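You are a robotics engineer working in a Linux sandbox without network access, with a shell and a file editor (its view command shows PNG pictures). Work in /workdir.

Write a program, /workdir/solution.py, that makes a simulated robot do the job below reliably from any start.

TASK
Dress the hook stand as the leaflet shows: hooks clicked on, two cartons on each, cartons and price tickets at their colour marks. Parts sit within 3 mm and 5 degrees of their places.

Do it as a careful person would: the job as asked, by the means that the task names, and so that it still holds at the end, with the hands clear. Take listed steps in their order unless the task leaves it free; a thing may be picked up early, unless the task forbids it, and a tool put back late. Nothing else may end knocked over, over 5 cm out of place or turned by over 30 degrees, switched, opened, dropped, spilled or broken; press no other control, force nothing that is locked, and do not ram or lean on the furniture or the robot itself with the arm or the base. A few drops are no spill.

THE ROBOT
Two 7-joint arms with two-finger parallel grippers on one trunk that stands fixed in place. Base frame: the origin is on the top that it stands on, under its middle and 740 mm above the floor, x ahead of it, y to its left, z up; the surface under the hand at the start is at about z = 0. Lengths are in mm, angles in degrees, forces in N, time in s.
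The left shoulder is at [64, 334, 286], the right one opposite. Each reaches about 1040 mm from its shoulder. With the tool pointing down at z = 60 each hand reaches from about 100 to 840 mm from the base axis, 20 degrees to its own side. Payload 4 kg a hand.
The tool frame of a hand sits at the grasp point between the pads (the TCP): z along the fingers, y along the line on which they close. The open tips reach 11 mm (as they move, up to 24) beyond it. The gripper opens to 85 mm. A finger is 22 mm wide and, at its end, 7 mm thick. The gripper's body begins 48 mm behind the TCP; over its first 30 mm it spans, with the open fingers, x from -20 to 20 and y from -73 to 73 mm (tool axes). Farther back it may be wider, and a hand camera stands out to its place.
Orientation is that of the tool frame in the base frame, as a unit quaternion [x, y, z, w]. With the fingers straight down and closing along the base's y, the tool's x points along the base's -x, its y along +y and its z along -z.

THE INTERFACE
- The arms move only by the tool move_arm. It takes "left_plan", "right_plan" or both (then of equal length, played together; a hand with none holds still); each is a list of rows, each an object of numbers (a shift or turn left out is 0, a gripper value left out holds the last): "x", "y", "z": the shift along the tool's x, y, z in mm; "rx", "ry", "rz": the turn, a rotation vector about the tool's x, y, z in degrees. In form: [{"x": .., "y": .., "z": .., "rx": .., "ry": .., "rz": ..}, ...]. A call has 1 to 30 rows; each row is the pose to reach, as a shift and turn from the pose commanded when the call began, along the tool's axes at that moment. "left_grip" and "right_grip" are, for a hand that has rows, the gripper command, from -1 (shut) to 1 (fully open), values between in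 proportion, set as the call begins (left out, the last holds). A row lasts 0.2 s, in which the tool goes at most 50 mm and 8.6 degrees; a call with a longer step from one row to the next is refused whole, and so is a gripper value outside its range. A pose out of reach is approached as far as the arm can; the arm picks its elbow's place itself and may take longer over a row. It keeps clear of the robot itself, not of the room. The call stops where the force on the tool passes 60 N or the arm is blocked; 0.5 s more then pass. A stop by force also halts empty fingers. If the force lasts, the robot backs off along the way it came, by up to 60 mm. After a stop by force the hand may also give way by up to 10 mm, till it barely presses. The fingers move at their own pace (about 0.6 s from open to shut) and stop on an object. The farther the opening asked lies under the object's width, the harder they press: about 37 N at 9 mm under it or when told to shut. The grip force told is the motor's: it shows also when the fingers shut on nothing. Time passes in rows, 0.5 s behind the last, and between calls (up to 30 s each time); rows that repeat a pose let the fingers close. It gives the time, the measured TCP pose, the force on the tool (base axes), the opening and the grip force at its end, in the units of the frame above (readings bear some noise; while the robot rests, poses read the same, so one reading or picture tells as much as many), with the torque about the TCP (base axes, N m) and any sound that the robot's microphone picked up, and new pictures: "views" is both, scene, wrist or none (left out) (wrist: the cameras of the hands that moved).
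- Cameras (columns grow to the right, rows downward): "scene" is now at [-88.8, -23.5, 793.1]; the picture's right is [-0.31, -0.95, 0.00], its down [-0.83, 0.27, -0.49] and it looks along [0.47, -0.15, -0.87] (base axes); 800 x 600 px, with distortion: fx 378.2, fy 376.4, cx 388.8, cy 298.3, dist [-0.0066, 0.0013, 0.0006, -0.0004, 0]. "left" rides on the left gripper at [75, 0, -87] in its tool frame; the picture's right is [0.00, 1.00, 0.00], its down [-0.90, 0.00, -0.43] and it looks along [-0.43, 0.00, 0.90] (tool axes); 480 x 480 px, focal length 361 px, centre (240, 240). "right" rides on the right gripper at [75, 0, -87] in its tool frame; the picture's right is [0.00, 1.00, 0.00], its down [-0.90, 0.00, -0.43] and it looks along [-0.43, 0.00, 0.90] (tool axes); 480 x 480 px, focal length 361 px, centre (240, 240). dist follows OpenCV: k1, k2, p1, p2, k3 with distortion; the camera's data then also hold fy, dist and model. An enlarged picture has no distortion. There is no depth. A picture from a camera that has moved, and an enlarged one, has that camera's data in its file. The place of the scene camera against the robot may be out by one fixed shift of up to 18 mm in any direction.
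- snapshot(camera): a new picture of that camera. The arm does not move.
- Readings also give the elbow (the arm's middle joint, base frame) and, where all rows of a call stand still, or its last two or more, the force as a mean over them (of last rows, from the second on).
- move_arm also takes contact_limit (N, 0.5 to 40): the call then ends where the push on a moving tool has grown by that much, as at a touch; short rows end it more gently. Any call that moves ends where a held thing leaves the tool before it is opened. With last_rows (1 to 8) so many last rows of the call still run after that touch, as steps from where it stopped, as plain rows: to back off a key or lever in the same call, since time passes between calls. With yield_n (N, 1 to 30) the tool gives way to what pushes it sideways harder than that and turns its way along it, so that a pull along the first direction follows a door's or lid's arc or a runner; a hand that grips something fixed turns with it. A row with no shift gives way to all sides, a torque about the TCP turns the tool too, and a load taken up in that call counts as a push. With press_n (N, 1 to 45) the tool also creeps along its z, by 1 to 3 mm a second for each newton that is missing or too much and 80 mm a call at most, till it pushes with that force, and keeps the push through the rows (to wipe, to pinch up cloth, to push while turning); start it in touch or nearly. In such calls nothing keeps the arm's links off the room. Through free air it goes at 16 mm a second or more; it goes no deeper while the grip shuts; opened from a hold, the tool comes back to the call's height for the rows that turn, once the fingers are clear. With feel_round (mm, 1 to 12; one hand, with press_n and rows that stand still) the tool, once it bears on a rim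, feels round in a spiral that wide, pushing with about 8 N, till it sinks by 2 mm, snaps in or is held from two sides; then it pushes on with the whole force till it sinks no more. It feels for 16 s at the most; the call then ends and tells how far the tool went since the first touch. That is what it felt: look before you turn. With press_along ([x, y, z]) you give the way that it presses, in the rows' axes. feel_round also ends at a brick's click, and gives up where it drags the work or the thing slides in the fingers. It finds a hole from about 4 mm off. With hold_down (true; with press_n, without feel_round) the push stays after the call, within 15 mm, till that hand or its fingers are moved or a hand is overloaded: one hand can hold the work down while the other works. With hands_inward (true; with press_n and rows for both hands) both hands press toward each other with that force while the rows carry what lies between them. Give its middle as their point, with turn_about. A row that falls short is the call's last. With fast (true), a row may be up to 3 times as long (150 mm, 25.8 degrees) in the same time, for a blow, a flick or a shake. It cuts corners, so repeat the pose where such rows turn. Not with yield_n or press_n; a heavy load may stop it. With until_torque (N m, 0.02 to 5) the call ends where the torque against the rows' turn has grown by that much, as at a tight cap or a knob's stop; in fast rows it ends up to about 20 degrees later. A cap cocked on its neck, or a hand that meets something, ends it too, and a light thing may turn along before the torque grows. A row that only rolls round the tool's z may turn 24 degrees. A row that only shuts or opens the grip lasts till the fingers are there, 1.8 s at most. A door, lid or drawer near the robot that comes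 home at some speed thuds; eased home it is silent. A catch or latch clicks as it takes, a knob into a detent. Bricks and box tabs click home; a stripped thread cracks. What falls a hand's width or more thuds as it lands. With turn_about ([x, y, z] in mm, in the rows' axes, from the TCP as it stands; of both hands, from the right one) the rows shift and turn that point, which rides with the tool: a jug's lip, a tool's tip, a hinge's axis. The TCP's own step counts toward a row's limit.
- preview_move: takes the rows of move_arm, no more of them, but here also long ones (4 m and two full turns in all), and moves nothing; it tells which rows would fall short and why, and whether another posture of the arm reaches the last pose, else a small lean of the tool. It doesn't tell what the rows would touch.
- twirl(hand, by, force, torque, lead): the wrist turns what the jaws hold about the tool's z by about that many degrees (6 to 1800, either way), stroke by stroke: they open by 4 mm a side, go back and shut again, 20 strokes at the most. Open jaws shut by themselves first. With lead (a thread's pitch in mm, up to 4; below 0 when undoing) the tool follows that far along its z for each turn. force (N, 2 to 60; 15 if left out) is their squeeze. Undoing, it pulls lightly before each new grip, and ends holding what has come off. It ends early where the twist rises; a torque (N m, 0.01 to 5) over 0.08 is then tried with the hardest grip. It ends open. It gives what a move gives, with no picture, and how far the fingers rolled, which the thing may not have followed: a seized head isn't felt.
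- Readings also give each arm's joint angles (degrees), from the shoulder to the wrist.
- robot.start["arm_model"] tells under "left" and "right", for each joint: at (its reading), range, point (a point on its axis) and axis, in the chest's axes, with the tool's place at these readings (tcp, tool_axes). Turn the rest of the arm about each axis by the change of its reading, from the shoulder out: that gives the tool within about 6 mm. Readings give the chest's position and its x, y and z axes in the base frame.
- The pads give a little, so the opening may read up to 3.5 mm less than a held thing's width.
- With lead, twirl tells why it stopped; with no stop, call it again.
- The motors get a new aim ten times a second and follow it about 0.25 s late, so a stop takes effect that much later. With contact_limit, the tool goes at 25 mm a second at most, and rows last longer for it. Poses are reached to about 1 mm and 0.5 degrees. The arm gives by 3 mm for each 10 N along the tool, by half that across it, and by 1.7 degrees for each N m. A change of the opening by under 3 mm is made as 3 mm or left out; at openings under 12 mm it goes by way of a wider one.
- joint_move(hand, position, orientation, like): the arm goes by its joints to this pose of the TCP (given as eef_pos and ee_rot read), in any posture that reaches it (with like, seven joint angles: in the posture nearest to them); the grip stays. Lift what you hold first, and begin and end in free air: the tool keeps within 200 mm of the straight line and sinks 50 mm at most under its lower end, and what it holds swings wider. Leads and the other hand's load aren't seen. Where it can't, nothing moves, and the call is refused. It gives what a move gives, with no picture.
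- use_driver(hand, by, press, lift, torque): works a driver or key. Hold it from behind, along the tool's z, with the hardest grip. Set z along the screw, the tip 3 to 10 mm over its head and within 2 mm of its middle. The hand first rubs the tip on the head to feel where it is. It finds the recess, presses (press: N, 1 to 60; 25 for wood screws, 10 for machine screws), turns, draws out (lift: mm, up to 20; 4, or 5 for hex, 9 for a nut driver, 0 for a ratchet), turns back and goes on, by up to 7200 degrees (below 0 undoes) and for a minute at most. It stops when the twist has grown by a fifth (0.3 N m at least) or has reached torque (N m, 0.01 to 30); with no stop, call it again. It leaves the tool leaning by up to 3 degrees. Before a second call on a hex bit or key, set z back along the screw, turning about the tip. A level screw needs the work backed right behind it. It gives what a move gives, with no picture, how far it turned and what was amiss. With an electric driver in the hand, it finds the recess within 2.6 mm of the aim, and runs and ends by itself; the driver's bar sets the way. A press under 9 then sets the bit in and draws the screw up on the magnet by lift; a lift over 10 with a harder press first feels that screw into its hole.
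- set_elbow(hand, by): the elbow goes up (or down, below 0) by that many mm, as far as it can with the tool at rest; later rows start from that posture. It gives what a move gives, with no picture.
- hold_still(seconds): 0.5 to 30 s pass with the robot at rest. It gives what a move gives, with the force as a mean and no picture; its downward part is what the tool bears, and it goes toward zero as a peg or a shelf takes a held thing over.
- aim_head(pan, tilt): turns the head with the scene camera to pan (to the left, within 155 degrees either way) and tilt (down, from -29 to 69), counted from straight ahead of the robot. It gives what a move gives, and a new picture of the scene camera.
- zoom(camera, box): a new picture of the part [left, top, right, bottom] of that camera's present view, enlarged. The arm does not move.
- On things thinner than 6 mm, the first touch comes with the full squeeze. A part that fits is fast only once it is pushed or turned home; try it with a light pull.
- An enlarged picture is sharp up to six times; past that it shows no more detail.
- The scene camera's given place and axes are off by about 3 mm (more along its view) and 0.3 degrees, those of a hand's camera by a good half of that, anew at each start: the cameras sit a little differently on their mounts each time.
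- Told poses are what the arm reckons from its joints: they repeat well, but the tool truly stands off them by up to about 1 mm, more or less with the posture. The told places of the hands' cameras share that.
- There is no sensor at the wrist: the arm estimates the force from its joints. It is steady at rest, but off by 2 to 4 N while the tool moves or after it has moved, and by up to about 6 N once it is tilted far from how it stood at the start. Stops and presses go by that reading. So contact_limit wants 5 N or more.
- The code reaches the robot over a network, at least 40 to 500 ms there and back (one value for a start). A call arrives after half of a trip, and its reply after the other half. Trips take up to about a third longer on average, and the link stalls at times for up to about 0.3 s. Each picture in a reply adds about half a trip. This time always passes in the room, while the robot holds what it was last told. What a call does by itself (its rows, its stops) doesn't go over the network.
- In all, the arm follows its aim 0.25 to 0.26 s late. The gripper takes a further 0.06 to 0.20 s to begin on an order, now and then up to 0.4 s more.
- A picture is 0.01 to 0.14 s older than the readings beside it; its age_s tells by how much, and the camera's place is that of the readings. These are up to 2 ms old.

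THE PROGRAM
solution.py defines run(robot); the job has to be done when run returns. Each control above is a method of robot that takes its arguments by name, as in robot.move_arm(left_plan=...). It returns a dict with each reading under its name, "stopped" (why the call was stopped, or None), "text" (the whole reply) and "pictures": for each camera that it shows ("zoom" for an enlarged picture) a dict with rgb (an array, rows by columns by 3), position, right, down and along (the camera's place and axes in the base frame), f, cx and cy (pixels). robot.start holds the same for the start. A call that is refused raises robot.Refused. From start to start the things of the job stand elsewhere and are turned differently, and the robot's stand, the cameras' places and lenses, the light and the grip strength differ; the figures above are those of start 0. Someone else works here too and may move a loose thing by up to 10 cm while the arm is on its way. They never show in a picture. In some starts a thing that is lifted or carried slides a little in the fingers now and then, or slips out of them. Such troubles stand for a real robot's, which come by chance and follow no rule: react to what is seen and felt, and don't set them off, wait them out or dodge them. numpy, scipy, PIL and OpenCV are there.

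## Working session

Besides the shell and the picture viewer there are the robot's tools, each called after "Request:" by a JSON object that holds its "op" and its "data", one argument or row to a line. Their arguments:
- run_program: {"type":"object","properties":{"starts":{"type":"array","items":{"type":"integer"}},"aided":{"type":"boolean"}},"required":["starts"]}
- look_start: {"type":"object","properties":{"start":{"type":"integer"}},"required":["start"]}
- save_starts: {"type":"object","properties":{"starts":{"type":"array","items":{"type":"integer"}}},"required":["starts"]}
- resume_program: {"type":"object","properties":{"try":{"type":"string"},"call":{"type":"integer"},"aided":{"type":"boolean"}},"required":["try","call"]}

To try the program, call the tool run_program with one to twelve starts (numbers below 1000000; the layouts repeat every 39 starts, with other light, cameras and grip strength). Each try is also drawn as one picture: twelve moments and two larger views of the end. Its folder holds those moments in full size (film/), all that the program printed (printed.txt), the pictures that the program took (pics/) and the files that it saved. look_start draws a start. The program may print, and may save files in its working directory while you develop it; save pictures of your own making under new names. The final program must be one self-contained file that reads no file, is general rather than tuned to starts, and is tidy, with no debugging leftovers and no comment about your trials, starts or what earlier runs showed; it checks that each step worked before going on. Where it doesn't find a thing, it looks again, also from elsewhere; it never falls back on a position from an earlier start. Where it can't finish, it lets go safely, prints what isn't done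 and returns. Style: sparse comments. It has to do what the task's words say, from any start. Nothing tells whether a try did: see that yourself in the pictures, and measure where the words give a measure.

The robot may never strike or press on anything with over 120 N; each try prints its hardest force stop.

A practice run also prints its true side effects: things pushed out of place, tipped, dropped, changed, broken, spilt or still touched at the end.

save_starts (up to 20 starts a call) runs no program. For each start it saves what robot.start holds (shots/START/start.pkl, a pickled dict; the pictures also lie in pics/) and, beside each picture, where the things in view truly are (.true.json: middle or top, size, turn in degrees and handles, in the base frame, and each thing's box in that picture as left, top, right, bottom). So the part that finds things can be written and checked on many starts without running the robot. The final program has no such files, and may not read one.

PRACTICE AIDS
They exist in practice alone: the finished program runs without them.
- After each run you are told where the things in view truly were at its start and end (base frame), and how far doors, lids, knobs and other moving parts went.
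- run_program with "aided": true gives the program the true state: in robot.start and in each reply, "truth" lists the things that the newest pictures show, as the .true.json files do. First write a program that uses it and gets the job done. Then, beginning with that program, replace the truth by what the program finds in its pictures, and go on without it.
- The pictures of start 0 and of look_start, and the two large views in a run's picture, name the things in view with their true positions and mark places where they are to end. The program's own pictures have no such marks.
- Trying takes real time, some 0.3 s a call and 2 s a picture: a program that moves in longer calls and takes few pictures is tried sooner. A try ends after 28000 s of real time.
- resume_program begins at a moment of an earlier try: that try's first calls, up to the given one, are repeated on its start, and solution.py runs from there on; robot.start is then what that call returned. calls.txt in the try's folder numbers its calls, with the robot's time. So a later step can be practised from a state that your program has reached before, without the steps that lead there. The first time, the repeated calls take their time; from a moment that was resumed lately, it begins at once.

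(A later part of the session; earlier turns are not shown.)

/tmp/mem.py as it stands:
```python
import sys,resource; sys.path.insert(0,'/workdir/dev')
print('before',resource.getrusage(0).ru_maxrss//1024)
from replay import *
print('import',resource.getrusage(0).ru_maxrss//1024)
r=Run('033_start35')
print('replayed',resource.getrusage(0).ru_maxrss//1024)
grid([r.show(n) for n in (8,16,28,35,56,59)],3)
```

```bash
cd /workdir; sed -n 1,420p src/f_work.py
```

```text
# ---------------------------------------------------------------- looking about

def head_search(robot):
    """The head's view and the stand in it; the head turns if the stand isn't in sight."""
    picture, (pan, tilt) = robot.start["pictures"]["scene"], robot.start["head pan, tilt"]
    for turn in (0, 25, -25, 55, -55):
        if turn:
            picture = robot.aim_head(pan=float(pan + turn), tilt=float(tilt))["pictures"]["scene"]
        view = View(picture, camera_of(picture))
        result = find_stand(view, itertools.product(range(160, 520, 110), range(-440, 441, 110)))
        if result.support > 0.5:
            return view, level(result.X, 0.0)
    raise Trouble("the stand is not in sight")


class Scout:
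    """Takes one arm about the table, with the other folded out of its way, and keeps the world up to date
    with what its camera sees. The arm that is nearer to the stand does the work; the farther one only fetches."""

    def __init__(self, robot):
        head, stand = head_search(robot)
        self.nearer, self.farther = sorted((Arm(robot, side) for side in ("left", "right")),
                                           key=lambda arm: np.linalg.norm(arm.reach.shoulder - stand[:3, 3]))
        self.world = World(stand, self.nearer.reach.shoulder, self.farther.reach.shoulder)
        self.world.chart(head)
        self.load, self.in_hand = None, np.eye(4)
        self.arm, self.came_from = self.nearer, self.nearer.tool

    def planner(self, *without, arm=None):
        arm = arm or self.arm
        taker = None if arm is self.nearer else self.planner(*without, arm=self.nearer)
        return Planner(arm.reach, self.world if arm is self.arm else self.world.swapped(), (self.load, *without), taker)

    def use(self, arm):
        if arm is not self.arm:
            self.travel(self.arm.reach.home, FULL_GAP)
            self.arm.fold(self.arm.reach.folded)
            self.arm, self.world, self.came_from = arm, self.world.swapped(), arm.reach.home
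            arm.fold(arm.reach.home)
            if arm.view is None:
                self.calibrate()

    def balls(self, opening=None):
        """The hand as it is and as it is about to open or shut, with its load."""
        balls = [hand_balls(gap) for gap in {round(self.arm.gap), round(self.arm.gap if opening is None else opening)}]
        return np.vstack(balls + ([load_balls(self.load.shape, self.in_hand)] if self.load else []))

    def travel(self, B, opening=None):
        """Go to B by a clear way and take a picture there; if the arm can't follow that way, by another."""
        arm = self.arm
        for detour in (False, True):
            arm.straighten()
            arcs = self.planner().route(arm.tool, B, self.balls(opening), bool(self.load), self.came_from, detour)
            self.came_from = arm.aim = arm.tool
            with contextlib.suppress(OutOfReach):
                arm.fly(arcs, opening)
                note("travel", len(arcs), six(arm.tool), np.round(apart(arm.tool, B), 1), arm.read("joint angles").round())
                if max(apart(arm.tool, B)) < 6:
                    return arm.view
        raise Trouble("the arm falls short")

    def viewpoints(self, target, distance, sides, slants):
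        planner, reach, balls = self.planner(), self.arm.reach, self.balls(None if self.load else FULL_GAP)
        for side, slant in itertools.product(sides, slants):
            B = looking(target, distance, side, slant)
            if reach.room(B) > 4 and reach.lean(B) > -14 and lowest(B, balls) > LAYER + 15 and planner.gap(B, balls) > 18:
                yield B

    def go_to_any(self, poses):
        for B in poses:
            with contextlib.suppress(Trouble):
                return self.travel(B, None if self.load else FULL_GAP)
        return None

    def view_of(self, target, distance, sides, slants):
        """A picture from the first of these viewpoints that the hand gets to."""
        if self.go_to_any(self.viewpoints(target, distance, sides, slants)) is None:
            raise Trouble("there is no place to look from")
        return self.arm.view

    def calibrate(self):
        """Three views of the stand give its place, the camera's seat on the hand and the order of the colours."""
        arm, world = self.arm, self.world
        for _ in range(3):
            S = world.stand
            sides = heading(S) + np.array([-65, 0, 65]) * np.sign(-arm.reach.shoulder[1])
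            choices = (self.viewpoints(carry(S, (70, 0, 40)), 430, side + np.array([0, 25, -25, 50, -50]), (30, 20, 40, 10))
                       for side in sides)
            views = list(filter(None, map(self.go_to_any, choices)))
            if not views:
                break
            told = views[0].camera
            result = fit(STAND, "stand", S, views, (20, 20, 0.1, 0.02, 0.02, 3), 12,
                         blocks=Boxes(world.things()), mount=(2, 2, 3, 0.2, 0.2, 0.2))
            shown, count = world.marks(views, result.X)
            colours = [COLOURS[i] for i in shown.argmax(1)]
            plain = len(set(colours)) == len(COLOURS) and all(shown.max(1) > 0.6 * count)
            note("calibrate", six(result.X), np.round(result[1:], 2), colours, shown.max(1).round(), count)
            if result.support > 0.75 and (plain or world.colours):
                world.colours = world.colours or colours
                arm.trim = arm.trim @ inv(told) @ views[0].camera
                world.set_stand(level(result.X, 0.0))
                return views
            self.seek_stand(arm.view)
        raise Trouble("the stand and its marks can't be made out")

    def seek_stand(self, view):
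        x, y, _ = carry(self.world.stand, STAND.middle)
        result = find_stand(view, itertools.product((x - 60, x + 60), (y - 60, y + 60)))
        note("seek stand", None if result.X is None else six(result.X), np.round(result[1:], 2))
        if result.support > 0.6:
            self.world.set_stand(level(result.X, 0.0))

    def sight_stand(self, reach=3.0):
        """Measure the stand in the newest picture; false if it isn't where it was."""
        world, view = self.world, self.arm.view
        result = world.measure_stand(view, reach)
        shown, count = world.marks([view], result.X)
        astray = sum(row.sum() - row[COLOURS.index(colour)] for row, colour in zip(shown, world.colours))
        note("stand", six(result.X), np.round(result[1:], 2), round(astray), count.sum())
        if result.support < 0.64 and result.seen > 30 or astray > max(5, 0.3 * count.sum()):
            return False
        if result.seen > 70:
            world.set_stand(level(result.X, np.clip(result.X[2, 3], -2, 2)))
        return True

    def find_stand_again(self):
        for side in (0, 50, -50):
            S = self.world.stand
            view = self.view_of(carry(S, (60, 0, 40)), 520, (heading(S) + side, heading(S)), (15, 25, 5, 35))
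            if not self.sight_stand():
                self.seek_stand(view)
            if self.sight_stand():
                return
        raise Trouble("the stand can't be found")

    def stand_has_moved(self):
        """Whether the newest picture, taken for something else, plainly shows the stand out of its place."""
        result = self.world.measure_stand(self.arm.view, 3.0)
        note("  stand?", np.round(result[1:], 2)) if result.seen > 200 and result.support < 0.6 else None
        return result.seen > 200 and result.support < 0.53

    def notice(self):
        self.world.check(self.arm.view, [self.load])
        self.world.search([self.arm.view], [self.load])

    def scan(self, views):
        views.append(self.arm.view)
        self.world.check(views[-1])
        self.world.search(views[-6:])
        self.world.chart(views[-1])
        if self.stand_has_moved():
            self.find_stand_again()

    def hunt(self, wanted, limit, views=()):
        """While `wanted()` lists parts, study what may be one of them, or else look over the likeliest places."""
        views = list(views)
        for _ in range(limit):
            parts = wanted()
            if not parts:
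                break
            hint = self.world.lead(parts)
            if hint is None:
                self.sweep(parts, views)
            else:
                self.study(hint, views)

    def sweep(self, parts, views):
        world, shoulder = self.world, self.arm.reach.shoulder
        want = world.likely(parts) * (np.linalg.norm(CELLS - shoulder, axis=1) < 900)

        def worth(B):
            view = self.arm.foresee(B)
            novel = min((np.linalg.norm(view.eye - old.eye) / 250 for old in views), default=1.0)
            return want[world.in_sight(view)].sum() * (0.3 + 0.7 * min(novel, 1.0))

        target = CELLS[cv2.GaussianBlur(want.reshape(GRID.shape[:2]), (0, 0), 4).argmax()] + (0, 0, 20)
        sides = math.degrees(math.atan2(*(target - shoulder)[1::-1])) + np.array([0, 45, -45, 90, -90])
        poses = [B for distance in (430, 500) for B in self.viewpoints(target, distance, sides, (10, 30, 50, -10, -30))]
        for part in parts:
            part.unsearched[np.linalg.norm(CELLS - target, axis=1) < 120] *= 0.5
        if self.go_to_any(sorted(poses, key=worth, reverse=True)[:3]):
            note("sweep", target.round(), len(world.known()))
            self.scan(views)

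    def study(self, hint, views):
        """Look at a patch closely and aslant from several sides, until it is made out or proves to be nothing."""
        world, spot, close, count = self.world, hint.spot, [], len(self.world.missing(hint.paint))
        screens = Boxes(world.screens())
        for part in world.missing(hint.paint):
            part.unstudied[np.linalg.norm((CELLS - spot)[:, :2], axis=1) < 70] *= 0.02

        def worth(tool):
            view = self.arm.foresee(tool)
            clear = view.shows(spot + CORNERS * (20, 20, 10), screens).mean()
            return clear * min(55, *(parallax([view, old], spot) for old in close), 99) - apart(tool, self.arm.tool)[1] / 20

        for _ in range(5):
            poses = sorted(self.viewpoints(spot, 330, range(0, 360, 30), (45, 30, 10, -20, -40, 60)), key=worth, reverse=True)
            if not self.go_to_any(poses[:4]):
                return
            close.append(self.arm.view)
            self.scan(views)
            if len(world.missing(hint.paint)) < count:
                return
            cloud, corner, spot, size = world.carve(close + [hint.view] * (len(close) < 2), hint.paint, spot)
            note("study", hint.paint, spot.round(), size)
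            if size < 15 or len(close) > 2 and world.make_out(close, hint.paint, cloud, corner, spot):
                return

    def survey(self):
        """Find the hooks, the cartons and the rack of tickets."""
        world = self.world
        views = self.calibrate()
        for n, view in enumerate(views, 1):
            world.search(views[n:] + views[:n])
            world.chart(view)

        def wanted():
            racked = any(part.shape is TICKET for part in world.known())
            return [part for part in world.parts if part.X is None and not (racked and part.shape is TICKET)]

        self.hunt(wanted, 10, views)


# ---------------------------------------------------------------- the work

CARTON_SQUEEZE = 5.5
SWING = 1.2
SWUNG = pose(*CARTON.middle, pitch=-0.85) @ pose(*-CARTON.middle)
PRESSER = pose(-1, 0, 28, pitch=20, roll=180) @ pose(-11, 0, -tip_reach(0))
LOOSE = (3, 3, 1.5, 3, 2, 3)
SETTLED = {HOOK: LOOSE, CARTON: (3, 3, 0.4, 0.7, 0.3, 3), TICKET: (1, 1.5, 1.5, 1, 2, 1)}
SLIDES = sorted(itertools.product(range(0, 31, 6), range(-72, 73, 12)), key=lambda s: s[0] + abs(s[1]))


def best_of(plans):
    return max(filter(None, plans), key=lambda plan: plan.worth, default=None)


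class Dresser(Scout):
    def __init__(self, robot):
        super().__init__(robot)
        self.jobs, self.trail, self.presses = [], [], Counter()
        self.glimpse, self.shaken = None, False

    def left(self):
        return [job for job in self.jobs if not any(part.job is job for part in self.world.parts)]

    def dress(self):
        """Do the steps in their order; within a step, the job that has been tried least."""
        self.farther.fold(self.farther.reach.folded)
        self.survey()
        self.jobs, tries = jobs_for(self.world.colours), Counter()
        while self.left():
            step = self.left()[0].step
            job = min((job for job in self.left() if job.step == step), key=lambda job: tries[job.name] // 2)
            tries[job.name] += 1
            if tries[job.name] > 14:
                raise Trouble(f"the {job.name} can't be fitted")
            note("=====", job.name)
            try:
                self.do(job)
            except Trouble as trouble:
                note("TROUBLE", trouble)
                self.back_out(job)
            if self.load:
                self.put_aside(job)
            if "pop" in self.arm.heard:
                self.doubt_hook(self.arm.heard.pop("pop"))
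            if self.shaken or job.step > 0 and all(other.step > job.step for other in self.left()):
                self.inspect()

    def doubt_hook(self, spot):
        """The hook nearest to this spot has come unclicked."""
        hooks = [part for part in self.world.parts if part.shape is HOOK and part.job]
        for hook in sorted(hooks, key=lambda hook: np.linalg.norm(hook.middle - spot))[:1]:
            hook.job, self.shaken = None, bool(self.hung())

    def stand_clear(self):
        """End with nothing in the fingers and the hand well above everything."""
        with contextlib.suppress(Trouble):
            self.retrace()
            if self.load:
                self.put_aside(None)
        with contextlib.suppress(Trouble):
            if lowest(self.arm.tool, self.balls()) < RAIL_TOP + 40:
                self.travel(raised(self.arm.tool, RAIL_TOP + 50 - lowest(self.arm.tool, self.balls())))

    def do(self, job):
        """Shift, drag or clear the way until the part can be fitted, and fit it."""
        for _ in range(8):
            self.use(self.nearer)
            plan = self.choose(job)
            note("plan", plan.action, plan.part.paint, six(plan.part.X), plan.worth and round(plan.worth, 1), plan.hold and six(plan.hold.tool)[3:], plan.descent and (plan.descent.opening, len(plan.descent.way)), None if plan.spot is None else six(plan.spot))
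            if plan.action == "press":
                self.travel(raised(self.world.stand @ job.goal @ PRESSER, 70), 0.0)
                return self.press_home(plan.part, job)
            if plan.action == "drag":
                self.drag(plan)
            elif plan.action == "unhang":
                self.unhang(plan)
            elif plan.action in ("shift", "fetch"):
                self.use(self.farther if plan.action == "fetch" else self.nearer)
                self.take(plan)
                self.lift()
                self.set_down(plan.spot)
            elif self.left()[0].step < job.step:
                return None
            elif plan.part.shape is CARTON and plan.part.on_stand is not None:
                self.take(plan)
                self.arm.go(self.arm.aim, look=True)
                self.sight_load(SLIDES[:1])
                return self.settle(job)
            else:
                self.take(plan)
                self.lift()
                return self.place(job)

    def place(self, job):
        """Fit the part in the hand; when that goes wrong and it is still held, draw back and try again."""
        for nudge in (0.0, 1.0, -1.0):
            self.check_hold(job)
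            try:
                self.approach(job)
                return {HOOK: self.clip_on, CARTON: self.hang, TICKET: self.slot_in}[job.shape](job, nudge)
            except Trouble as trouble:
                note("trouble", trouble)
                self.back_out(job)
                self.glimpse = None
                if not self.load:
                    return

    def choose(self, job):
        world = self.world
        if job.step == 1:
            own = self.hung(job.goal[1, 3], 30)
            beside = [part for part in self.hung(job.goal[1, 3], 130) if part not in own and part.on_stand[0, 3] > np.mean(CARTON_X)]
            for part in own:
                part.job = None
            if own[:-1] + beside:
                return self.unhanging(own[:-1] + beside)
        kind = [p for p in world.parts if p.shape is job.shape and p.paint == job.paint and p.job is None]
        missing = [part for part in kind if part.X is None]
        if any(part.last_seen is not None for part in missing) or missing == kind:
            self.hunt(lambda: missing if all(part.X is None for part in missing) else [], 10)
        kind = [part for part in kind if part.X is not None]
        if not kind:
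            raise Trouble("the part can't be found")
        kind = [part for part in kind if part.on_stand is not None and abs(part.on_stand[1, 3] - job.goal[1, 3]) < 30] or kind
        for part in kind:
            if part.shape is HOOK and HOOK.differs(part.X, world.stand @ job.goal) < 9:
                return Plan("press", part)
        kind = [part for part in kind if world.on_plate(part.middle)] or kind
        plan = self.best_way(kind, job)
        if plan:
            return plan
        over = [other for other in self.hung() if other not in kind and world.on_plate(kind[0].middle, 20)
                and np.linalg.norm((other.middle - kind[0].middle)[:2]) < 130]
        if over:
            return self.unhanging(sorted(over, key=lambda other: abs(carry(inv(other.X), kind[0].middle)[1]) // 43))
        for part in kind:
            part.forget()
            part.tried = []
        raise Trouble("there is no way to take the part")

    def best_way(self, parts, job):
        """The best plan for one of these parts: straight to its place; else to shift it, if need be with the other arm;
        else to shift a neighbour; else to drag it."""
        loose = [part for part in parts if part not in self.hung()]
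        too_early = self.left()[0].step < job.step and self.world.on_plate(parts[0].middle)
        plan = best_of(self.planner(part).direct(part, part.X, job) for part in parts if not too_early)
        if plan is None or plan.worth <= 10:
            plan = best_of([plan, *(self.planner(part).shifting(part, job) for part in loose)])
        if plan is None or plan.descent.ease < 3:
            fetch = best_of(self.planner(part, arm=self.farther).shifting(part, job) for part in loose)
            plan = best_of([plan, fetch and fetch._replace(action="fetch", worth=fetch.worth - 4)])
        return plan or best_of(self.clearings(loose, job)) or best_of(self.planner(part).dragging(part) for part in loose)

    def clearings(self, parts, job):
        for part, other in itertools.product(parts, self.world.known(parts)):
            if other.on_stand is None and np.linalg.norm(other.middle - part.middle) < 160:
                planner = self.planner(part, other)
                if planner.direct(part, part.X, job) or planner.shifting(part, job):
                    yield self.planner(other).shifting(other, None)

    def hung(self, y=0.0, within=math.inf):
        """The cartons that hang about this place along the rail, the foremost first."""
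        cartons = [part for part in self.world.known() if part.shape is CARTON and part.on_stand is not None]
        return sorted((part for part in cartons if abs(part.on_stand[1, 3] - y) < within), key=lambda part: -part.on_stand[0, 3])

    def job_at(self, carton):
        return min((job for job in self.jobs if job.shape is CARTON), key=lambda job: apart(job.goal, carton.on_stand)[0])

    def unhanging(self, cartons):
        """A plan to take off the first of these cartons that has none before it and that the hand gets at."""
        for part in cartons:
            if part is self.hung(part.on_stand[1, 3], 30)[0]:
                plan = self.planner(part).direct(part, part.X, self.job_at(part))
                if plan:
                    return plan._replace(action="unhang")
        raise Trouble("the carton that is in the way can't be taken off")

    def work(self, *legs, **how):
        """Move among things; the way is kept, to back out by it."""
        self.trail.append(self.arm.aim)
        return self.arm.go(*legs, **how)

    def retrace(self):
        while self.trail:
            self.arm.go(self.trail[-1], step=15)
            self.trail.pop()

    def back_out(self, job):
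        """Back to free air. A part that has left the fingers is looked for at its place, else it counts as lost."""
        arm, where = self.arm, self.arm.tool @ self.in_hand
        for _ in range(3):
            with contextlib.suppress(Trouble):
                arm.wait()
                self.retrace()
```

```bash
cd /workdir; sed -n 420,832p src/f_work.py
```

```text
                self.retrace()
                break
        self.trail = []
        if self.load and not arm.holding():
            part, self.load = self.load, None
            part.forget()
            part.last_seen = where[:3, 3] * (1, 1, 0)
            note("dropped", part.last_seen.round())
            self.shaken |= self.world.on_plate(part.last_seen, 120) and bool(self.hung())
            with contextlib.suppress(Trouble):
                if job and part.shape is job.shape and np.linalg.norm((where - self.world.stand @ job.goal)[:2, 3]) < 90:
                    self.view_of(carry(self.world.stand @ job.goal, part.shape.middle), 300, [heading(self.world.stand)], (35, 45, 25))
                    self.examine(part, job)

    def confirm(self, part, X, top, opening):
        """Measure a part from the pose `top` above its hold or, if it isn't seen well from there, from elsewhere."""
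        arm, world = self.arm, self.world
        screens = Boxes(world.screens([part]))

        def shown(tool):
            view = arm.foresee(tool)
            return min(0.6, view.shows(carry(X, part.shape.hull), screens).mean()) * shows_face(view, part.shape, X)

        if shown(top) > 0.55:
            self.travel(top, opening)
        else:
            sides = math.degrees(math.atan2(*(top @ CAMERA - X)[1::-1, 3])) + np.array([0, 40, -40, 90, -90, 180])
            poses = sorted(self.viewpoints(part.middle, 330, sides, (25, 40, 10, 55)), key=shown, reverse=True)
            if not self.go_to_any(poses[:4]):
                raise Trouble("there is no place to look from")
        if self.stand_has_moved():
            self.find_stand_again()
            raise Trouble("the stand has been moved")
        self.notice()
        if part.X is None:
            raise Trouble("the part has gone")
        result = world.measure(part, part.X, [arm.view], 3.0)
        note("  part", six(result.X), np.round(result[1:], 2), round(part.shape.differs(X, result.X), 1))
        if not is_likely(result, part.shape):
            part.forget()
            raise Trouble("the part is not as it seemed")
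        part.X = result.X
        return min((part.X @ twin for twin in part.shape.twins), key=lambda Y: apart(X, Y)[1])

    def reach_for(self, plan):
        """Look at the part once more and go down to its hold; tells its pose."""
        arm, part, hold, X, descent = self.arm, plan.part, plan.hold, plan.X, plan.descent
        part.tried.append(X @ hold.tool)
        for _ in range(3):
            before, X = X, self.confirm(part, X, descent.way[-1], descent.opening)
            shift, planner = part.shape.differs(before, X), self.planner(part)
            descent = planner.taking(part.shape, X, hold) if hold.width else planner.pressing(X, hold)
            if descent.ease < 0.3:
                raise Trouble("there is no room for the hand")
            if shift < 10:
                break
        else:
            raise Trouble("the part doesn't stay in its place")
        tool, *way, top = descent.way
        if max(apart(arm.tool, top)) > 15:
            self.travel(top, descent.opening)
        elif abs(descent.opening - arm.gap) > 3 or shift > 3:
            arm.go(top, opening=descent.opening)
        self.trail = [top]
        for M in way[::-1] + [tool] * (hold.width > 0):
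            first = between(arm.aim, M, min(1.0, 25 / max(apart(arm.aim, M)[0], 1)))
            if arm.go(first, M, touch=8) and apart(arm.tool, M)[0] > 2:
                part.forget()
                raise Trouble("the hand met something")
            self.trail.append(M)
        return X

    def take(self, plan):
        arm, part, hold = self.arm, plan.part, plan.hold
        self.reach_for(plan)
        tool, opening = self.trail.pop(), arm.gap
        arm.fingers(hold.width - CARTON_SQUEEZE if part.shape is CARTON else 0.0)
        if part.shape is TICKET and arm.gap > hold.width + 0.4:
            arm.fingers(arm.gap + 6)
            arm.fingers(0.0)
        note("  gap", arm.gap, arm.read("finger_force"), np.round(apart(arm.tool, tool), 1))
        if not arm.holding() or abs(arm.gap - hold.width) > 4:
            arm.fingers(opening)
            part.forget()
            raise Trouble("the grip missed")
        self.load, self.in_hand, self.glimpse, part.on_stand, part.job = part, inv(hold.tool), None, None, None

    def drag(self, plan):
        arm, part, hold = self.arm, plan.part, plan.hold
        X = self.reach_for(plan)
        goal = plan.spot @ inv(plan.X) @ X
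        if not arm.go(raised(X @ hold.tool, 2), raised(X @ hold.tool, -5), touch=6) or (arm.tool - X @ hold.tool)[2, 3] > 4:
            part.forget()
            raise Trouble("the finger tips did not come to bear on the part")
        start = raised(arm.aim, -2.5)
        note("  bear", six(inv(X @ hold.tool) @ arm.tool), arm.read("force"))
        arm.go(start, line(start, goal @ inv(X) @ start, 5, 3), step=5)
        note("  drawn", arm.read("force"))
        part.X, part.on_stand, part.spread = goal, None, LEANING
        self.trail = (self.planner(part).pressing(goal, hold).way or [None, *self.trail[::-1]])[:0:-1]
        self.retrace()
        part.forget()

    def unhang(self, plan):
        arm, job, x = self.arm, self.job_at(plan.part), plan.part.on_stand[0, 3]
        self.take(plan)
        arm.go(arm.aim, look=True)
        self.sight_load(SLIDES[:1])
        self.trail = [self.planner().gate(job, inv(self.in_hand))]
        if arm.go(self.bring(raised(hanging(x, job.goal[1, 3]), 3.5)), self.bring(job.near), touch=6):
            self.trail = []
            part = self.let_go(job)
            self.withdraw(45, 35)
            self.examine(part, job)
            raise Trouble("the carton won't come off")
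        self.retrace()
        self.put_aside(job)

    def lift(self):
        arm = self.arm
        if arm.go(between(arm.aim, self.trail[-1], min(1.0, 14 / apart(arm.aim, self.trail[-1])[0])), touch=14):
            arm.fingers(arm.gap + 10)
            self.load = None
            raise Trouble("the part is stuck")
        self.trail[0] = raised(self.trail[0], max(0.0, LAYER + 30 - lowest(self.trail[0], self.balls())))
        arm.go(*self.trail[::-1], step=30, look=True)
        self.trail = []
        self.sight_load()

    def lies_as_before(self):
        """Whether the print on the part in the hand is where the camera saw it last."""
        if self.arm.gap < 1.2:
            raise Trouble("the part has left the fingers")
        if self.glimpse is None or self.load.shape is HOOK:
            return False
        return same_print(self.glimpse[0], self.arm.view, self.load.shape.drawn.at(self.glimpse[1])[0])

    def sight_load(self, slides=SLIDES):
        """Measure how the part lies in the fingers."""
        arm, part, view, still = self.arm, self.load, self.arm.view, self.lies_as_before()
        tool, squeeze = view.camera @ inv(arm.mount), np.eye(4)
        pads, before = tool @ pose(z=tip_reach(arm.gap) - 6), tool @ self.in_hand
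        round_it = {"blocks": Boxes(self.world.screens([part])), "alike": self.world.alike(part)}
        closing = np.abs(self.in_hand[1, :3]).argmax()
        spread, reach = np.array([4, 4, 4, *[3 if part.shape is TICKET and closing else 0.7] * 3]), 4.0
        spread[[closing, closing + 3]] = 1.5, 6
        if still:
            spread, reach = np.minimum(spread, 0.3), 2.0
        if part.shape is CARTON:
            squeeze[closing, closing] = min(1.0, arm.gap / (2 * CARTON.solid.halves[0, closing]))
        fits = []
        for sink, pitch in slides[:1] if still else slides:
            X = raised(pads @ pose(pitch=pitch) @ inv(pads) @ before, -sink)
            fits.append(fit(part.shape, part.paint, X @ squeeze, [view], spread, reach, frame(pads[:3, 3], X[:3, :3]), **round_it))
            if fits[-1].support > 0.85 and fits[-1].fill > 0.5 and fits[-1].seen > 45:
                break
        best = max(fits, key=lambda result: merit(result) + 0.08 * (result is fits[0]) - 5 / (result.seen + 1))
        X = best.X @ inv(squeeze)
        note("  load", still, six(inv(before) @ X), np.round(best[1:], 2), len(fits))
        if not is_likely(best, part.shape):
            self.glimpse = None
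            raise Trouble("the part can't be made out in the hand")
        part.X, self.in_hand, self.glimpse = X, inv(tool) @ X, (view, X)

    def hold(self):
        return Hold(inv(self.in_hand), round(self.arm.gap), 0.0)

    def bring(self, on_stand):
        return self.world.stand @ on_stand @ inv(self.in_hand)

    def check_hold(self, job):
        if self.planner().fitting(job, self.hold()) < 1:
            raise Trouble("the part can't be fitted as it is held")

    def approach(self, job):
        """Bring the part before its place, and line it up by the camera."""
        self.travel(self.planner().gate(job, inv(self.in_hand)))
        self.sight_load()
        if not self.sight_stand(7.0):
            self.find_stand_again()
            raise Trouble("the stand has been moved")
        self.notice()
        self.check_hold(job)
        self.work(self.bring(job.near), step=25, look=True)
        self.line_up(job.near)

    def line_up(self, on_stand):
        """Close to the stand: see that the part hasn't slid, and correct its pose."""
        for _ in range(4):
            if self.load.shape is HOOK:
                self.sight_load()
            elif not self.lies_as_before():
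                before = self.in_hand
                self.sight_load(SLIDES[:1])
                if self.load.shape.differs(before, self.in_hand) > 2.5:
                    raise Trouble("the part has slid")
            self.load.X = self.arm.tool @ self.in_hand
            if not self.sight_stand():
                raise Trouble("the stand is not where it was")
            error = self.load.shape.differs(self.load.X, self.world.stand @ on_stand)
            note("  line up", six(inv(self.world.stand @ on_stand) @ self.load.X), round(error, 1))
            if error < 2.5:
                return
            if self.arm.go(self.bring(on_stand), touch=6, look=True):
                raise Trouble("the part met something")
        raise Trouble("the part won't line up")

    def let_go(self, job):
        part = self.load
        self.arm.fingers(self.arm.gap + RELEASE[part.shape] + (part.shape is CARTON))
        part.X, part.on_stand = self.world.stand @ job.goal, job.goal
        self.load, self.trail = None, []
        return part

    def clip_on(self, job, nudge):
        arm, shift = self.arm, pose(0.6 * nudge)
        if self.work(self.bring(raised(job.near @ shift, -2)), self.bring(raised(job.goal @ shift, HOOK_LET_GO)), touch=7):
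            raise Trouble("the hook caught on the rail")
        part = self.let_go(job)
        arm.go(raised(arm.aim, 45), step=15)
        self.press_home(part, job)

    def press_home(self, part, job):
        """Push the clip down with shut fingers until it clicks."""
        arm, world = self.arm, self.world
        arm.go(raised(world.stand @ job.goal @ PRESSER, 25), opening=0, look=True)
        self.examine(part, job)
        if part.X is None or HOOK.differs(part.on_stand, job.goal) > 9:
            raise Trouble("the hook doesn't sit on the rail")
        presser = world.stand @ job.goal @ PRESSER
        arm.heard.pop("snap", None)
        for force in (24, 34):
            self.work(raised(presser, 6), raised(presser, -force / 2), touch=force)
            note("  press", six(inv(presser) @ arm.tool), arm.read("force"), list(arm.heard))
            self.retrace()
            self.presses[job.name] += HOOK.differs(part.on_stand, job.goal) < 2.5
            if "snap" in arm.heard or self.presses[job.name] > 3:
                part.job, part.on_stand, part.X = job, job.goal, world.stand @ job.goal
                return arm.go(raised(presser, 50), opening=60)
        raise Trouble("the hook did not click")

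    def hang(self, job, nudge):
        shift = pose(z=nudge)
        if self.work(self.bring(job.near @ shift @ pose(-2)), self.bring(self.threaded(job) @ shift), touch=6, look=True):
            raise Trouble("the carton caught on the hook")
        self.settle(job)

    @staticmethod
    def threaded(job):
        """Let go, a carton swings forward a little, as it bears on the sloping wire."""
        return job.goal @ pose(-SWING, 0, 3.5)

    def settle(self, job):
        arm, threaded = self.arm, self.threaded(job)
        self.line_up(threaded)
        arm.go(self.bring(threaded), self.bring(raised(threaded, -3.7)), step=2)
        part = self.let_go(job)
        self.withdraw(45, 35)
        self.accept(part, job)

    def slot_in(self, job, nudge):
        """Lower the ticket; where it meets the slot's rim, try a little farther back and forward."""
        arm = self.arm
        self.trail.append(arm.aim)
        for shift in (-0.8, -1.6, 0.0, -2.4, 0.8):
            goal = job.goal @ pose(shift, yaw=2 * nudge)
            arm.go(self.bring(raised(goal, 13)), self.bring(raised(goal, -0.5)), touch=10)
            height = (inv(self.world.stand @ job.goal) @ arm.tool @ self.in_hand)[2, 3]
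            note("  slot", shift, round(height, 1), arm.read("force"))
            if height < 3:
                break
            arm.go(raised(arm.aim, 5))
        else:
            raise Trouble("the ticket caught on its slot")
        part = self.let_go(job)
        self.withdraw(30, 70)
        self.accept(part, job)

    def withdraw(self, back, up):
        clear = self.arm.aim @ pose(z=-back)
        self.trail = [raised(clear, up), clear]
        self.arm.go(clear, raised(clear, up), step=15, look=True)
        self.trail = []

    def set_down(self, spot):
        arm, part = self.arm, self.load
        self.travel(hover(spot @ inv(self.in_hand), self.balls(), 30))
        self.sight_load()
        self.notice()
        tool = spot @ inv(self.in_hand)
        if self.planner().taking(part.shape, raised(spot, 8), self.hold(), extras=(14,)).ease < 1:
            raise Trouble("there is no room to set the part down")
        self.work(raised(tool, arm.aim[2, 3] - tool[2, 3] - 15), raised(tool, 15), step=20)
        arm.go(raised(tool, -0.3), touch=6)
        self.release(spot)

    def release(self, X):
        arm, part = self.arm, self.load
        arm.fingers(min(arm.gap + 14, FULL_GAP))
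        part.X, part.spread, self.load = X, RESTING, None
        arm.go(raised(arm.aim, 35), step=10)
        arm.go(self.trail[0], look=True)
        self.trail = []
        self.notice()

    def put_aside(self, job):
        """Set the held part down on a free place: properly if it can be made out, else by touch."""
        part = self.load
        spots = self.planner().free_spots(self.arm.tool[:3, 3])
        ways = [functools.partial(self.park, spots, onward, rest) for onward in (job, None) for rest in part.shape.rests]
        for way in ways + [functools.partial(self.lay_down, cell) for cell in (*spots[:4], None)]:
            try:
                way()
            except Trouble as trouble:
                note("aside", trouble)
                self.back_out(job)
            if not self.load:
                return
        raise Trouble("there is nowhere to set the part down")

    def park(self, spots, job, rest):
        job = job if job and job.shape is self.load.shape else None
        spot = self.planner().parking(self.load, self.hold(), rest, spots, job)
        if spot is not None:
            self.set_down(spot)

    def lay_down(self, cell):
        """Lower the part until it touches, at this place or else where the hand is."""
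        arm, part = self.arm, self.load
        if cell is not None:
            self.travel(moved(arm.tool, cell + (0, 0, 220) - arm.tool[:3, 3]))
        if self.world.depth_on_top(arm.tool[:3, 3]) < 50:
            raise Trouble("the hand is not over the top")
        self.work(raised(arm.aim, -lowest(arm.aim, hand_balls(arm.gap))), touch=6)
        self.release(arm.tool @ self.in_hand)
        part.forget()

    def examine(self, part, job, views=None):
        """Measure a part at or near its place on the stand; if it isn't there, it counts as lost."""
        world, y = self.world, job.goal[1, 3]
        part.X = world.stand @ job.goal
        if views is None:
            self.sight_stand()
        starts = {HOOK: [job.goal @ pose(0, 0, z, pitch=pitch) for z in (8, 14, 20) for pitch in (0, 15)],
                  CARTON: [hanging(x, y) @ pose(yaw=yaw) for yaw in (0, 22, -22) for x in range(14, int(HOOK_TIP), 6)],
                  TICKET: [job.goal @ pose(0, 0, z, roll=roll) for z in (0, 4, 9) for roll in (0, 8, -8)]}[part.shape]
        taken = [other.X for other in world.known([part]) if other.on_stand is not None and other.shape is part.shape]
        fits = []
        settled = job.goal @ SWUNG if part.shape is CARTON else job.goal
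        for start, spread in [(settled, SETTLED[part.shape]), *((start, LOOSE) for start in starts)]:
            fits.append(world.measure(part, world.stand @ start, views or [self.arm.view], 3.5, spread))
            if any(part.shape.differs(other, fits[-1].X) < 19 for other in taken):
                fits.pop()
            elif fits[-1].support > 0.8 and fits[-1].fill > 0.5:
                break
        best = max(fits, key=lambda result: merit(result) + 0.08 * (result is fits[0]), default=Fit(None, 0.0, 0, 0.0))
        note("  examine", job.name, None if best.X is None else six(inv(world.stand @ job.goal) @ best.X), np.round(best[1:], 2), len(fits))
        if not is_likely(best, part.shape) or best is not fits[0] and best.support < 0.65 or not world.can_be(part.shape, best.X):
            part.forget()
        else:
            part.X, part.on_stand, part.spread = best.X, inv(world.stand) @ best.X, LOOSE

    def accept(self, part, job, views=None):
        """Count the job as done if the part sits right (a ticket can't sit too low). A measure from one picture,
        or of a half hidden carton, is trusted less."""
        self.examine(part, job, views)
        part.job = None
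        if part.X is not None:
            sunk = max(0.0, (job.goal - part.on_stand)[2, 3]) if part.shape is TICKET else 0.0
            distance, angle = apart(raised(part.on_stand, sunk), job.goal, part.shape.middle)
            note("  off", np.round(carry(part.on_stand, part.shape.middle) - carry(job.goal, part.shape.middle), 1), round(angle, 1))
            hidden = part.shape is CARTON and self.hung(part.on_stand[1, 3], 30)[0] is not part
            if max(distance / 2.6, angle / 4.3) < (2 if not views else 1.5 if hidden else 1):
                part.job = job

    def look_over(self, ys, distance):
        """Three views of the stand from the front, aimed at these places along it."""
        views = []
        for y, side, slant in zip(ys, (-25, 0, 25), (50, 20, 50)):
            S = self.world.stand
            with contextlib.suppress(Trouble):
                self.use(self.nearer)
                views.append(self.view_of(carry(S, (60, y, 90)), distance, heading(S) + np.array([side, 0]), (slant, 35, 20)))
                if not self.sight_stand(5.0):
                    self.find_stand_again()
                    views = [self.arm.view]
                self.notice()
        return views

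    def inspect(self):
        """Measure the cartons and tickets; those that don't sit right, also at a closer look, are to be done again."""
        done, self.shaken = [(part, part.job) for part in self.world.parts if part.job and part.shape is not HOOK], False
        for ys, distance in [((-100, 0, 100), 370), *(((y, y, y), 300) for y in STATIONS)]:
            doubted = [(part, job) for part, job in done if distance > 300 or not part.job and job.goal[1, 3] == ys[0]]
            views = self.look_over(ys, distance) if doubted else []
            for part, job in doubted if views else ():
                self.accept(part, job, views)


def run(robot):
    try:
        dresser = Dresser(robot)
    except (Trouble, robot.Refused) as trouble:
        print(f"Nothing is done: {trouble}.")
        return
    try:
        dresser.dress()
    except Trouble as trouble:
        print(f"Stopped: {trouble}.")
    finally:
        dresser.stand_clear()
    undone = [job.name for job in dresser.left()] if dresser.jobs else ["all of it"]
    print(f"Not done: {', '.join(undone)}." if undone else "The stand is dressed.")
```

```bash
cd /workdir; cat dev/mem.py; cat dev/edit.py; cat dev/tr.sh; free -m; cat dev/replay.py | head -70
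```

```text
"""mem.py RUN [new]: replays a run and logs memory"""
import sys,resource,gc,pickle,time; sys.path.insert(0,'/workdir/dev')
import lib; from lib import *
run=sys.argv[1]
src=source() if len(sys.argv)>2 else open(f'/workdir/runs/{run}/solution.py').read().split('# ---- development only')[0]
G=dict(note=lambda *a:None,six=six,__name__='old'); exec(src,G)
R=Fake(run)
print('base',rss())
class Tap:
    start,Refused=R.start,R.Refused
    def __getattr__(s,name):
        def call(**a):
            if R.i%int(os.environ.get('EVERY',8))==0: print(R.i,rss(),resource.getrusage(0).ru_maxrss//1024,sum(isinstance(o,G['View']) for o in gc.get_objects()),round(time.process_time()),flush=True)
            return getattr(R,name)(**a)
        return call
try: G['run'](Tap())
except BaseException as e: print(repr(e)[:100])
A,B,C,D,E,F=['/workdir/src/'+n+'.py' for n in ('a_geom','b_sight','c_arm','d_world','e_plan','f_work')]
def sub(path, old, new):
    s=open(path).read()
    assert s.count(old)==1, (path, s.count(old), old)
    open(path,'w').write(s.replace(old,new))
def cut(path, start, end, new):
    """replace from start up to (not including) end"""
    s=open(path).read()
    assert s.count(start)==1, (path, s.count(start), start)
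    i=s.index(start); j=len(s) if end is None else s.index(end,i+len(start))
    open(path,'w').write(s[:i]+new+s[j:])
#!/bin/bash
# tr.sh RUN [from] [to]: the main lines of a trace
awk -F'[][ ]+' -v a=${2:-0} -v b=${3:-99999} '$2>=a && $2<=b' /workdir/runs/$1/trace.txt | grep -E "=====|dropped|made out|TROUBLE|trouble|aside|plan |lost|bear|HARNESS|left the tool|$4xxxx" | grep -v "trouble harness" | sed -E 's/; the commanded.*one//; s/stopped in row [0-9]+ \([a-z]+ hand\): //' | cut -c1-175
               total        used        free      shared  buff/cache   available
Mem:            3984         336        3451          13         438        3647
Swap:              0           0           0
"""Replays a run's replies through the run's own solution.py; keeps, for each picture, the view and the world as it stood after it."""
import sys, pickle, copy, os, re
sys.path.insert(0, '/workdir/dev')
import lib
from lib import *
def snapshots(run):
    cache = f'/tmp/snap_{run}.pkl'; stop = int(os.environ.get('UPTO', 10 ** 6))
    if not os.path.exists(cache):
        src = open(f'/workdir/runs/{run}/solution.py').read().split('# ---- development only')[0]
        G = dict(note=lambda *a: None, six=six, __name__='old'); exec(src, G)
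        R = Fake(run); out = {}; D = []
        kinds = {G['HOOK']: 'hook', G['CARTON']: 'carton', G['TICKET']: 'ticket'}
        class Tap:
            start, Refused = R.start, R.Refused
            def __getattr__(s, name):
                def call(**a):
                    keep()
                    if R.i > stop: raise KeyboardInterrupt
                    return getattr(R, name)(**a)
                return call
        def keep():
            if not D or not hasattr(D[0], 'world'): return
            d = D[0]; v = d.arm.view; r = R.log[min(R.i, len(R.log) - 1)][2]
            if v is None or d.arm.side not in (r.get('pictures') or {}): return
            out[R.i] = dict(side=d.arm.side, camera=v.camera, balance=v.balance, hand=v.hand, tool=v.camera @ inv(d.arm.mount), gap=d.arm.gap, stand=d.world.stand, in_hand=d.in_hand,
                world={k: copy.deepcopy(getattr(d.world, k)) for k in ('bare', 'top', 'room', 'strangers', 'colours', 'pockets') if hasattr(d.world, k)}, shoulder=d.arm.reach.shoulder, mount=d.arm.mount,
                parts=[(kinds[p.shape], p.paint, p.X, p is d.load, p.on_stand) for p in d.world.parts])
        init = G['Scout'].__init__
        def hook(s, robot): D.append(s); init(s, robot)
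        G['Scout'].__init__ = hook
        G['print'] = lambda *a: None; G['Dresser'].stand_clear = lambda s: None
        try: G['run'](Tap())
        except BaseException as e: print('replay ended:', repr(e)[:100]); keep()
        pickle.dump(out, open(cache, 'wb'))
    return pickle.load(open(cache, 'rb'))
SH = dict(hook=HOOK, carton=CARTON, ticket=TICKET)
class Run:
    def __init__(s, run):
        s.snap, s.log = snapshots(run), replies(run)
    def view(s, n):
        d = s.snap[max(m for m in s.snap if m <= n)]; n = max(m for m in s.snap if m <= n); v = View(s.log[n][2]['pictures'][d['side']], d['camera'], d['balance'], Arm.fingers_at(d['tool'], d['gap'])); v.d = d
        return v
    def world(s, n):
        d = s.snap[max(m for m in s.snap if m <= n)]; b = np.array([60., -330 if d['side'] == 'right' else 330, 286]); W = World(d['stand'], b, b * (1, -1, 1)); W.load = None
        W.top = (d['stand'][:2, 3] + (-490, -700), d['stand'][:2, 3] + (250, 700))
        if 'world' in d:
            W = World(d['stand'], d['shoulder'], d['shoulder'] * (1, -1, 1)); W.load = None
            for k, x in d['world'].items(): setattr(W, k, x)
        W.reach = Reach(s.log[0][2]['arm_model'][d['side']], np.array(s.log[0][2]['chest position']))
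        W.reach2 = Reach(s.log[0][2]['arm_model']['left' if d['side'] == 'right' else 'right'], np.array(s.log[0][2]['chest position']))
        for p, (k, c, X, held, on) in zip(W.parts, d['parts']):
            p.X, p.on_stand = X, on
            if held: W.load = p
        return W
    def show(s, n, k=1.25):
        n = max(m for m in s.snap if m <= n)
        v, W = s.view(n), s.world(n); im = draw(v, [], k)
        for p in W.known():
            im = np.where((d := draw(v, [(p.shape, p.X, (255, 0, 255) if p is W.load else (255, 255, 0))], k, blocks=Boxes(W.screens([p])))) != draw(v, [], k), d, im)
        im = np.where((d := draw(v, [(STAND, W.stand, (0, 255, 0))], k, blocks=Boxes(W.things()))) != draw(v, [], k), d, im)
        im = im[::-1, ::-1].copy(); cv2.putText(im, str(n), (5, 20), 0, .7, (255, 255, 255), 2)
        return im
if __name__ == '__main__':
    r = Run(sys.argv[1]); ns = [int(a) for a in sys.argv[2:]]; k = 1.25 if len(ns) < 7 else .94
    grid([r.show(n, k) for n in ns], 3 if len(ns) < 7 else 4)
```

```bash
cd /workdir; dev/tr.sh 033_start26 | tail -80
```

```text
[253  535.6] plan fit metal [269.2, -660.1, 0.6, 0.2, 5.0, -0.0] 24.0 [0.0, 20.0, 180.0] (52, 2) None
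[274  568.1] ===== hook at the red mark
[274  568.1] plan shift metal [158.8, -361.6, 15.1, 33.7, 3.8, 88.2] -15.2 [-44.0, 0.0, 90.0] (50, 2) [290.9, -655.8, 7.2, 155.2, -90.0, 0.0]
[287  599.2] plan shift metal [290.9, -655.8, 7.2, 155.2, -90.0, 0.0] 1.3 [-180.0, -44.0, -180.0] (52, 2) [269.2, -660.1, 0.6, 0.2, 5.0, 0.0]
[301  633.2] plan fit metal [269.2, -660.1, 0.6, 0.2, 5.0, 0.0] 24.0 [0.0, 20.0, 180.0] (52, 2) None
[322  673.1] ===== hook at the blue mark
[322  673.1] TROUBLE there is no way to take the part
[323  684.1] ===== hook at the blue mark
[337  709.1]   made out 284 metal [60.3, -60.4, 1.4, 50.3, 6.2, 0.6]
[337  709.1] TROUBLE there is no way to take the part
[338  722.4] ===== hook at the blue mark
[350  746.0]   made out 284 metal [60.5, -60.2, 0.7, 50.4, 5.3, 0.6]
[350  746.0] HARNESS skip hook at the blue mark
[350  746.0] TROUBLE there is no way to take the part
[351  759.6] ===== back red carton
[351  759.6] plan fit red [343.1, -401.8, -0.5, 118.6, 0.0, 0.1] 24.0 [0.0, 20.0, 180.0] (76, 2) None
[369  790.6] ===== back green carton
[369  790.6] plan fetch green [322.7, 202.0, 0.1, 78.5, -0.2, -0.3] 2.0 [0.0, 0.0, 180.0] (76, 2) [260.0, 140.0, 0.0, 0.2, 0.0, 0.0]
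[391  840.9] plan fit green [333.5, -513.3, -1.7, 29.4, -0.3, 0.1] 24.0 [0.0, 20.0, 180.0] (76, 2) None
[405  868.5] ===== back yellow carton
[405  868.5] plan fit yellow [91.5, -533.2, -0.6, 15.9, 0.6, -0.4] 12.3 [0.0, 35.0, 180.0] (76, 2) None
[430  907.8] ===== front red carton
[430  907.8] plan shift red [198.3, 330.4, -0.9, 71.8, 0.1, -0.1] 2.0 [0.0, 0.0, 180.0] (76, 2) [220.0, 260.0, 0.0, 0.2, 0.0, 0.0]
[443  931.6] plan fit red [220.0, 260.0, 0.0, 0.2, 0.0, 0.0] 24.0 [0.0, 20.0, 180.0] (76, 2) None
[449  942.0]   ! the held thing left the tool []
[449  942.0] TROUBLE the held thing left the tool
[451  944.7] dropped [221. 260.   0.]
[451  944.7] ===== front red carton
[461  964.9]   made out 372 red [221.9, 260.7, 0.8, -179.8, -0.2, -0.4]
[461  964.9] plan fit red [221.9, 260.7, 0.8, -179.8, -0.2, -0.4] 24.0 [0.0, 20.0, 180.0] (76, 2) None
[478 1002.3] ===== front green carton
[478 1002.3] plan fit green [260.0, 140.0, 0.0, 0.2, 0.0, 0.0] 24.0 [0.0, 20.0, 180.0] (76, 2) None
[489 1022.7] trouble the part has slid
[499 1039.8] ===== front yellow carton
[499 1039.8] plan shift yellow [193.4, 411.4, -0.6, -1.4, -0.1, 0.2] 2.0 [90.0, -12.0, 180.0] (44, 2) [300.0, 220.0, 0.0, 0.2, 0.0, 0.0]
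[512 1064.0] plan fit yellow [300.0, 220.0, 0.0, 0.2, 0.0, 0.0] 24.0 [0.0, 20.0, 180.0] (76, 2) None
[518 1075.8] HARNESS drop yellow [300.4, 220.8, 73.0, 0.1, -0.3, 0.2] stand [146.7, 318.9, 73.3, -0.1, -0.3, 0.2]
[520 1078.3] TROUBLE the held thing left the tool
[522 1080.9] dropped [300. 221.   0.]
[522 1080.9] ===== front yellow carton
[530 1095.3]   made out 372 yellow [300.0, 221.3, -0.9, -179.4, -0.1, 0.2]
[530 1095.3] plan fit yellow [300.0, 221.3, -0.9, -179.4, -0.1, 0.2] 24.0 [0.0, 20.0, 180.0] (76, 2) None
[559 1146.8] ===== red ticket
[559 1146.8] plan fetch red [-21.3, 105.7, 8.0, 15.2, 0.2, 0.1] -3.9 [90.0, -4.0, 180.0] (13, 2) [300.0, 220.0, 0.0, 0.2, 0.0, 0.0]
[578 1186.6] HARNESS drop red [-28.9, 101.4, 22.0, 8.1, 0.2, 0.1] stand [-183.9, 200.4, 22.1, 7.9, 0.2, 0.1]
[580 1189.1] TROUBLE the held thing left the tool
[582 1191.8] dropped [-29. 102.   0.]
[582 1191.8] ===== red ticket
[607 1240.3]   made out 176 red [-26.0, 103.5, 7.4, 11.5, -5.0, -2.4]
[607 1240.3] plan fit red [-26.0, 103.5, 7.4, 11.5, -5.0, -2.4] 22.9 [0.0, 30.0, 180.0] (72, 2) None
[619 1268.8] ===== green ticket
[619 1268.8] plan shift green [41.7, 114.6, 7.4, 8.4, 0.3, 0.7] 2.0 [-180.0, -12.0, -180.0] (72, 2) [300.0, 220.0, 0.0, 0.2, 0.0, 0.0]
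[638 1301.9] plan fit green [299.1, 219.4, -0.0, -0.1, -0.1, -0.0] 24.0 [0.0, 30.0, 180.0] (72, 2) None
[655 1333.8] ===== blue ticket
[655 1333.8] plan fit blue [-64.7, 98.8, 7.3, 7.9, 0.5, 0.1] 16.5 [0.0, 30.0, 180.0] (60, 2) None
[660 1349.9] HARNESS drop blue [-65.6, 98.7, 21.6, 7.8, 0.3, 0.1] stand [-219.4, 198.5, 21.7, 7.6, 0.3, 0.1]
[662 1352.9] TROUBLE the held thing left the tool
[664 1355.6] dropped [-66.  99.   0.]
[664 1355.6] ===== blue ticket
[678 1382.7]   made out 176 blue [-65.9, 99.5, 7.8, -172.3, -2.6, -0.3]
[678 1382.7] plan fit blue [-65.9, 99.5, 7.8, -172.3, -2.6, -0.3] 17.0 [0.0, 27.5, 180.0] (60, 2) None
[696 1425.8] ===== yellow ticket
[696 1425.8] plan fit yellow [6.4, 109.3, 7.5, 8.1, 0.3, 0.3] 22.0 [0.0, 20.0, 180.0] (72, 2) None
[706 1444.1]   ! the held thing left the tool ['heard: thud']
[706 1444.1] trouble the held thing left the tool
[708 1447.7] dropped [272.  31.   0.]
[719 1460.0] ===== yellow ticket
[728 1474.4]   made out 176 yellow [198.5, -14.1, 12.5, 164.2, -85.5, 1.7]
[728 1474.4] plan fit yellow [198.5, -14.1, 12.5, 164.2, -85.5, 1.7] 12.2 [0.0, 50.0, 180.0] (72, 4) None
[737 1497.7] TROUBLE the part can't be fitted as it is held
[741 1503.7]   ! the held thing left the tool ['heard: thud']
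[741 1503.7] aside the held thing left the tool
[742 1505.3] dropped [ 368. -180.    0.]
[750 1515.0] ===== yellow ticket
[809 1610.1] TROUBLE the part can't be found
[810 1612.1] ===== yellow ticket
[853 1741.9] TROUBLE the part can't be found
[854 1743.9] ===== yellow ticket
[929 1895.3] HARNESS skip yellow ticket
[929 1895.3] TROUBLE the part can't be found
```

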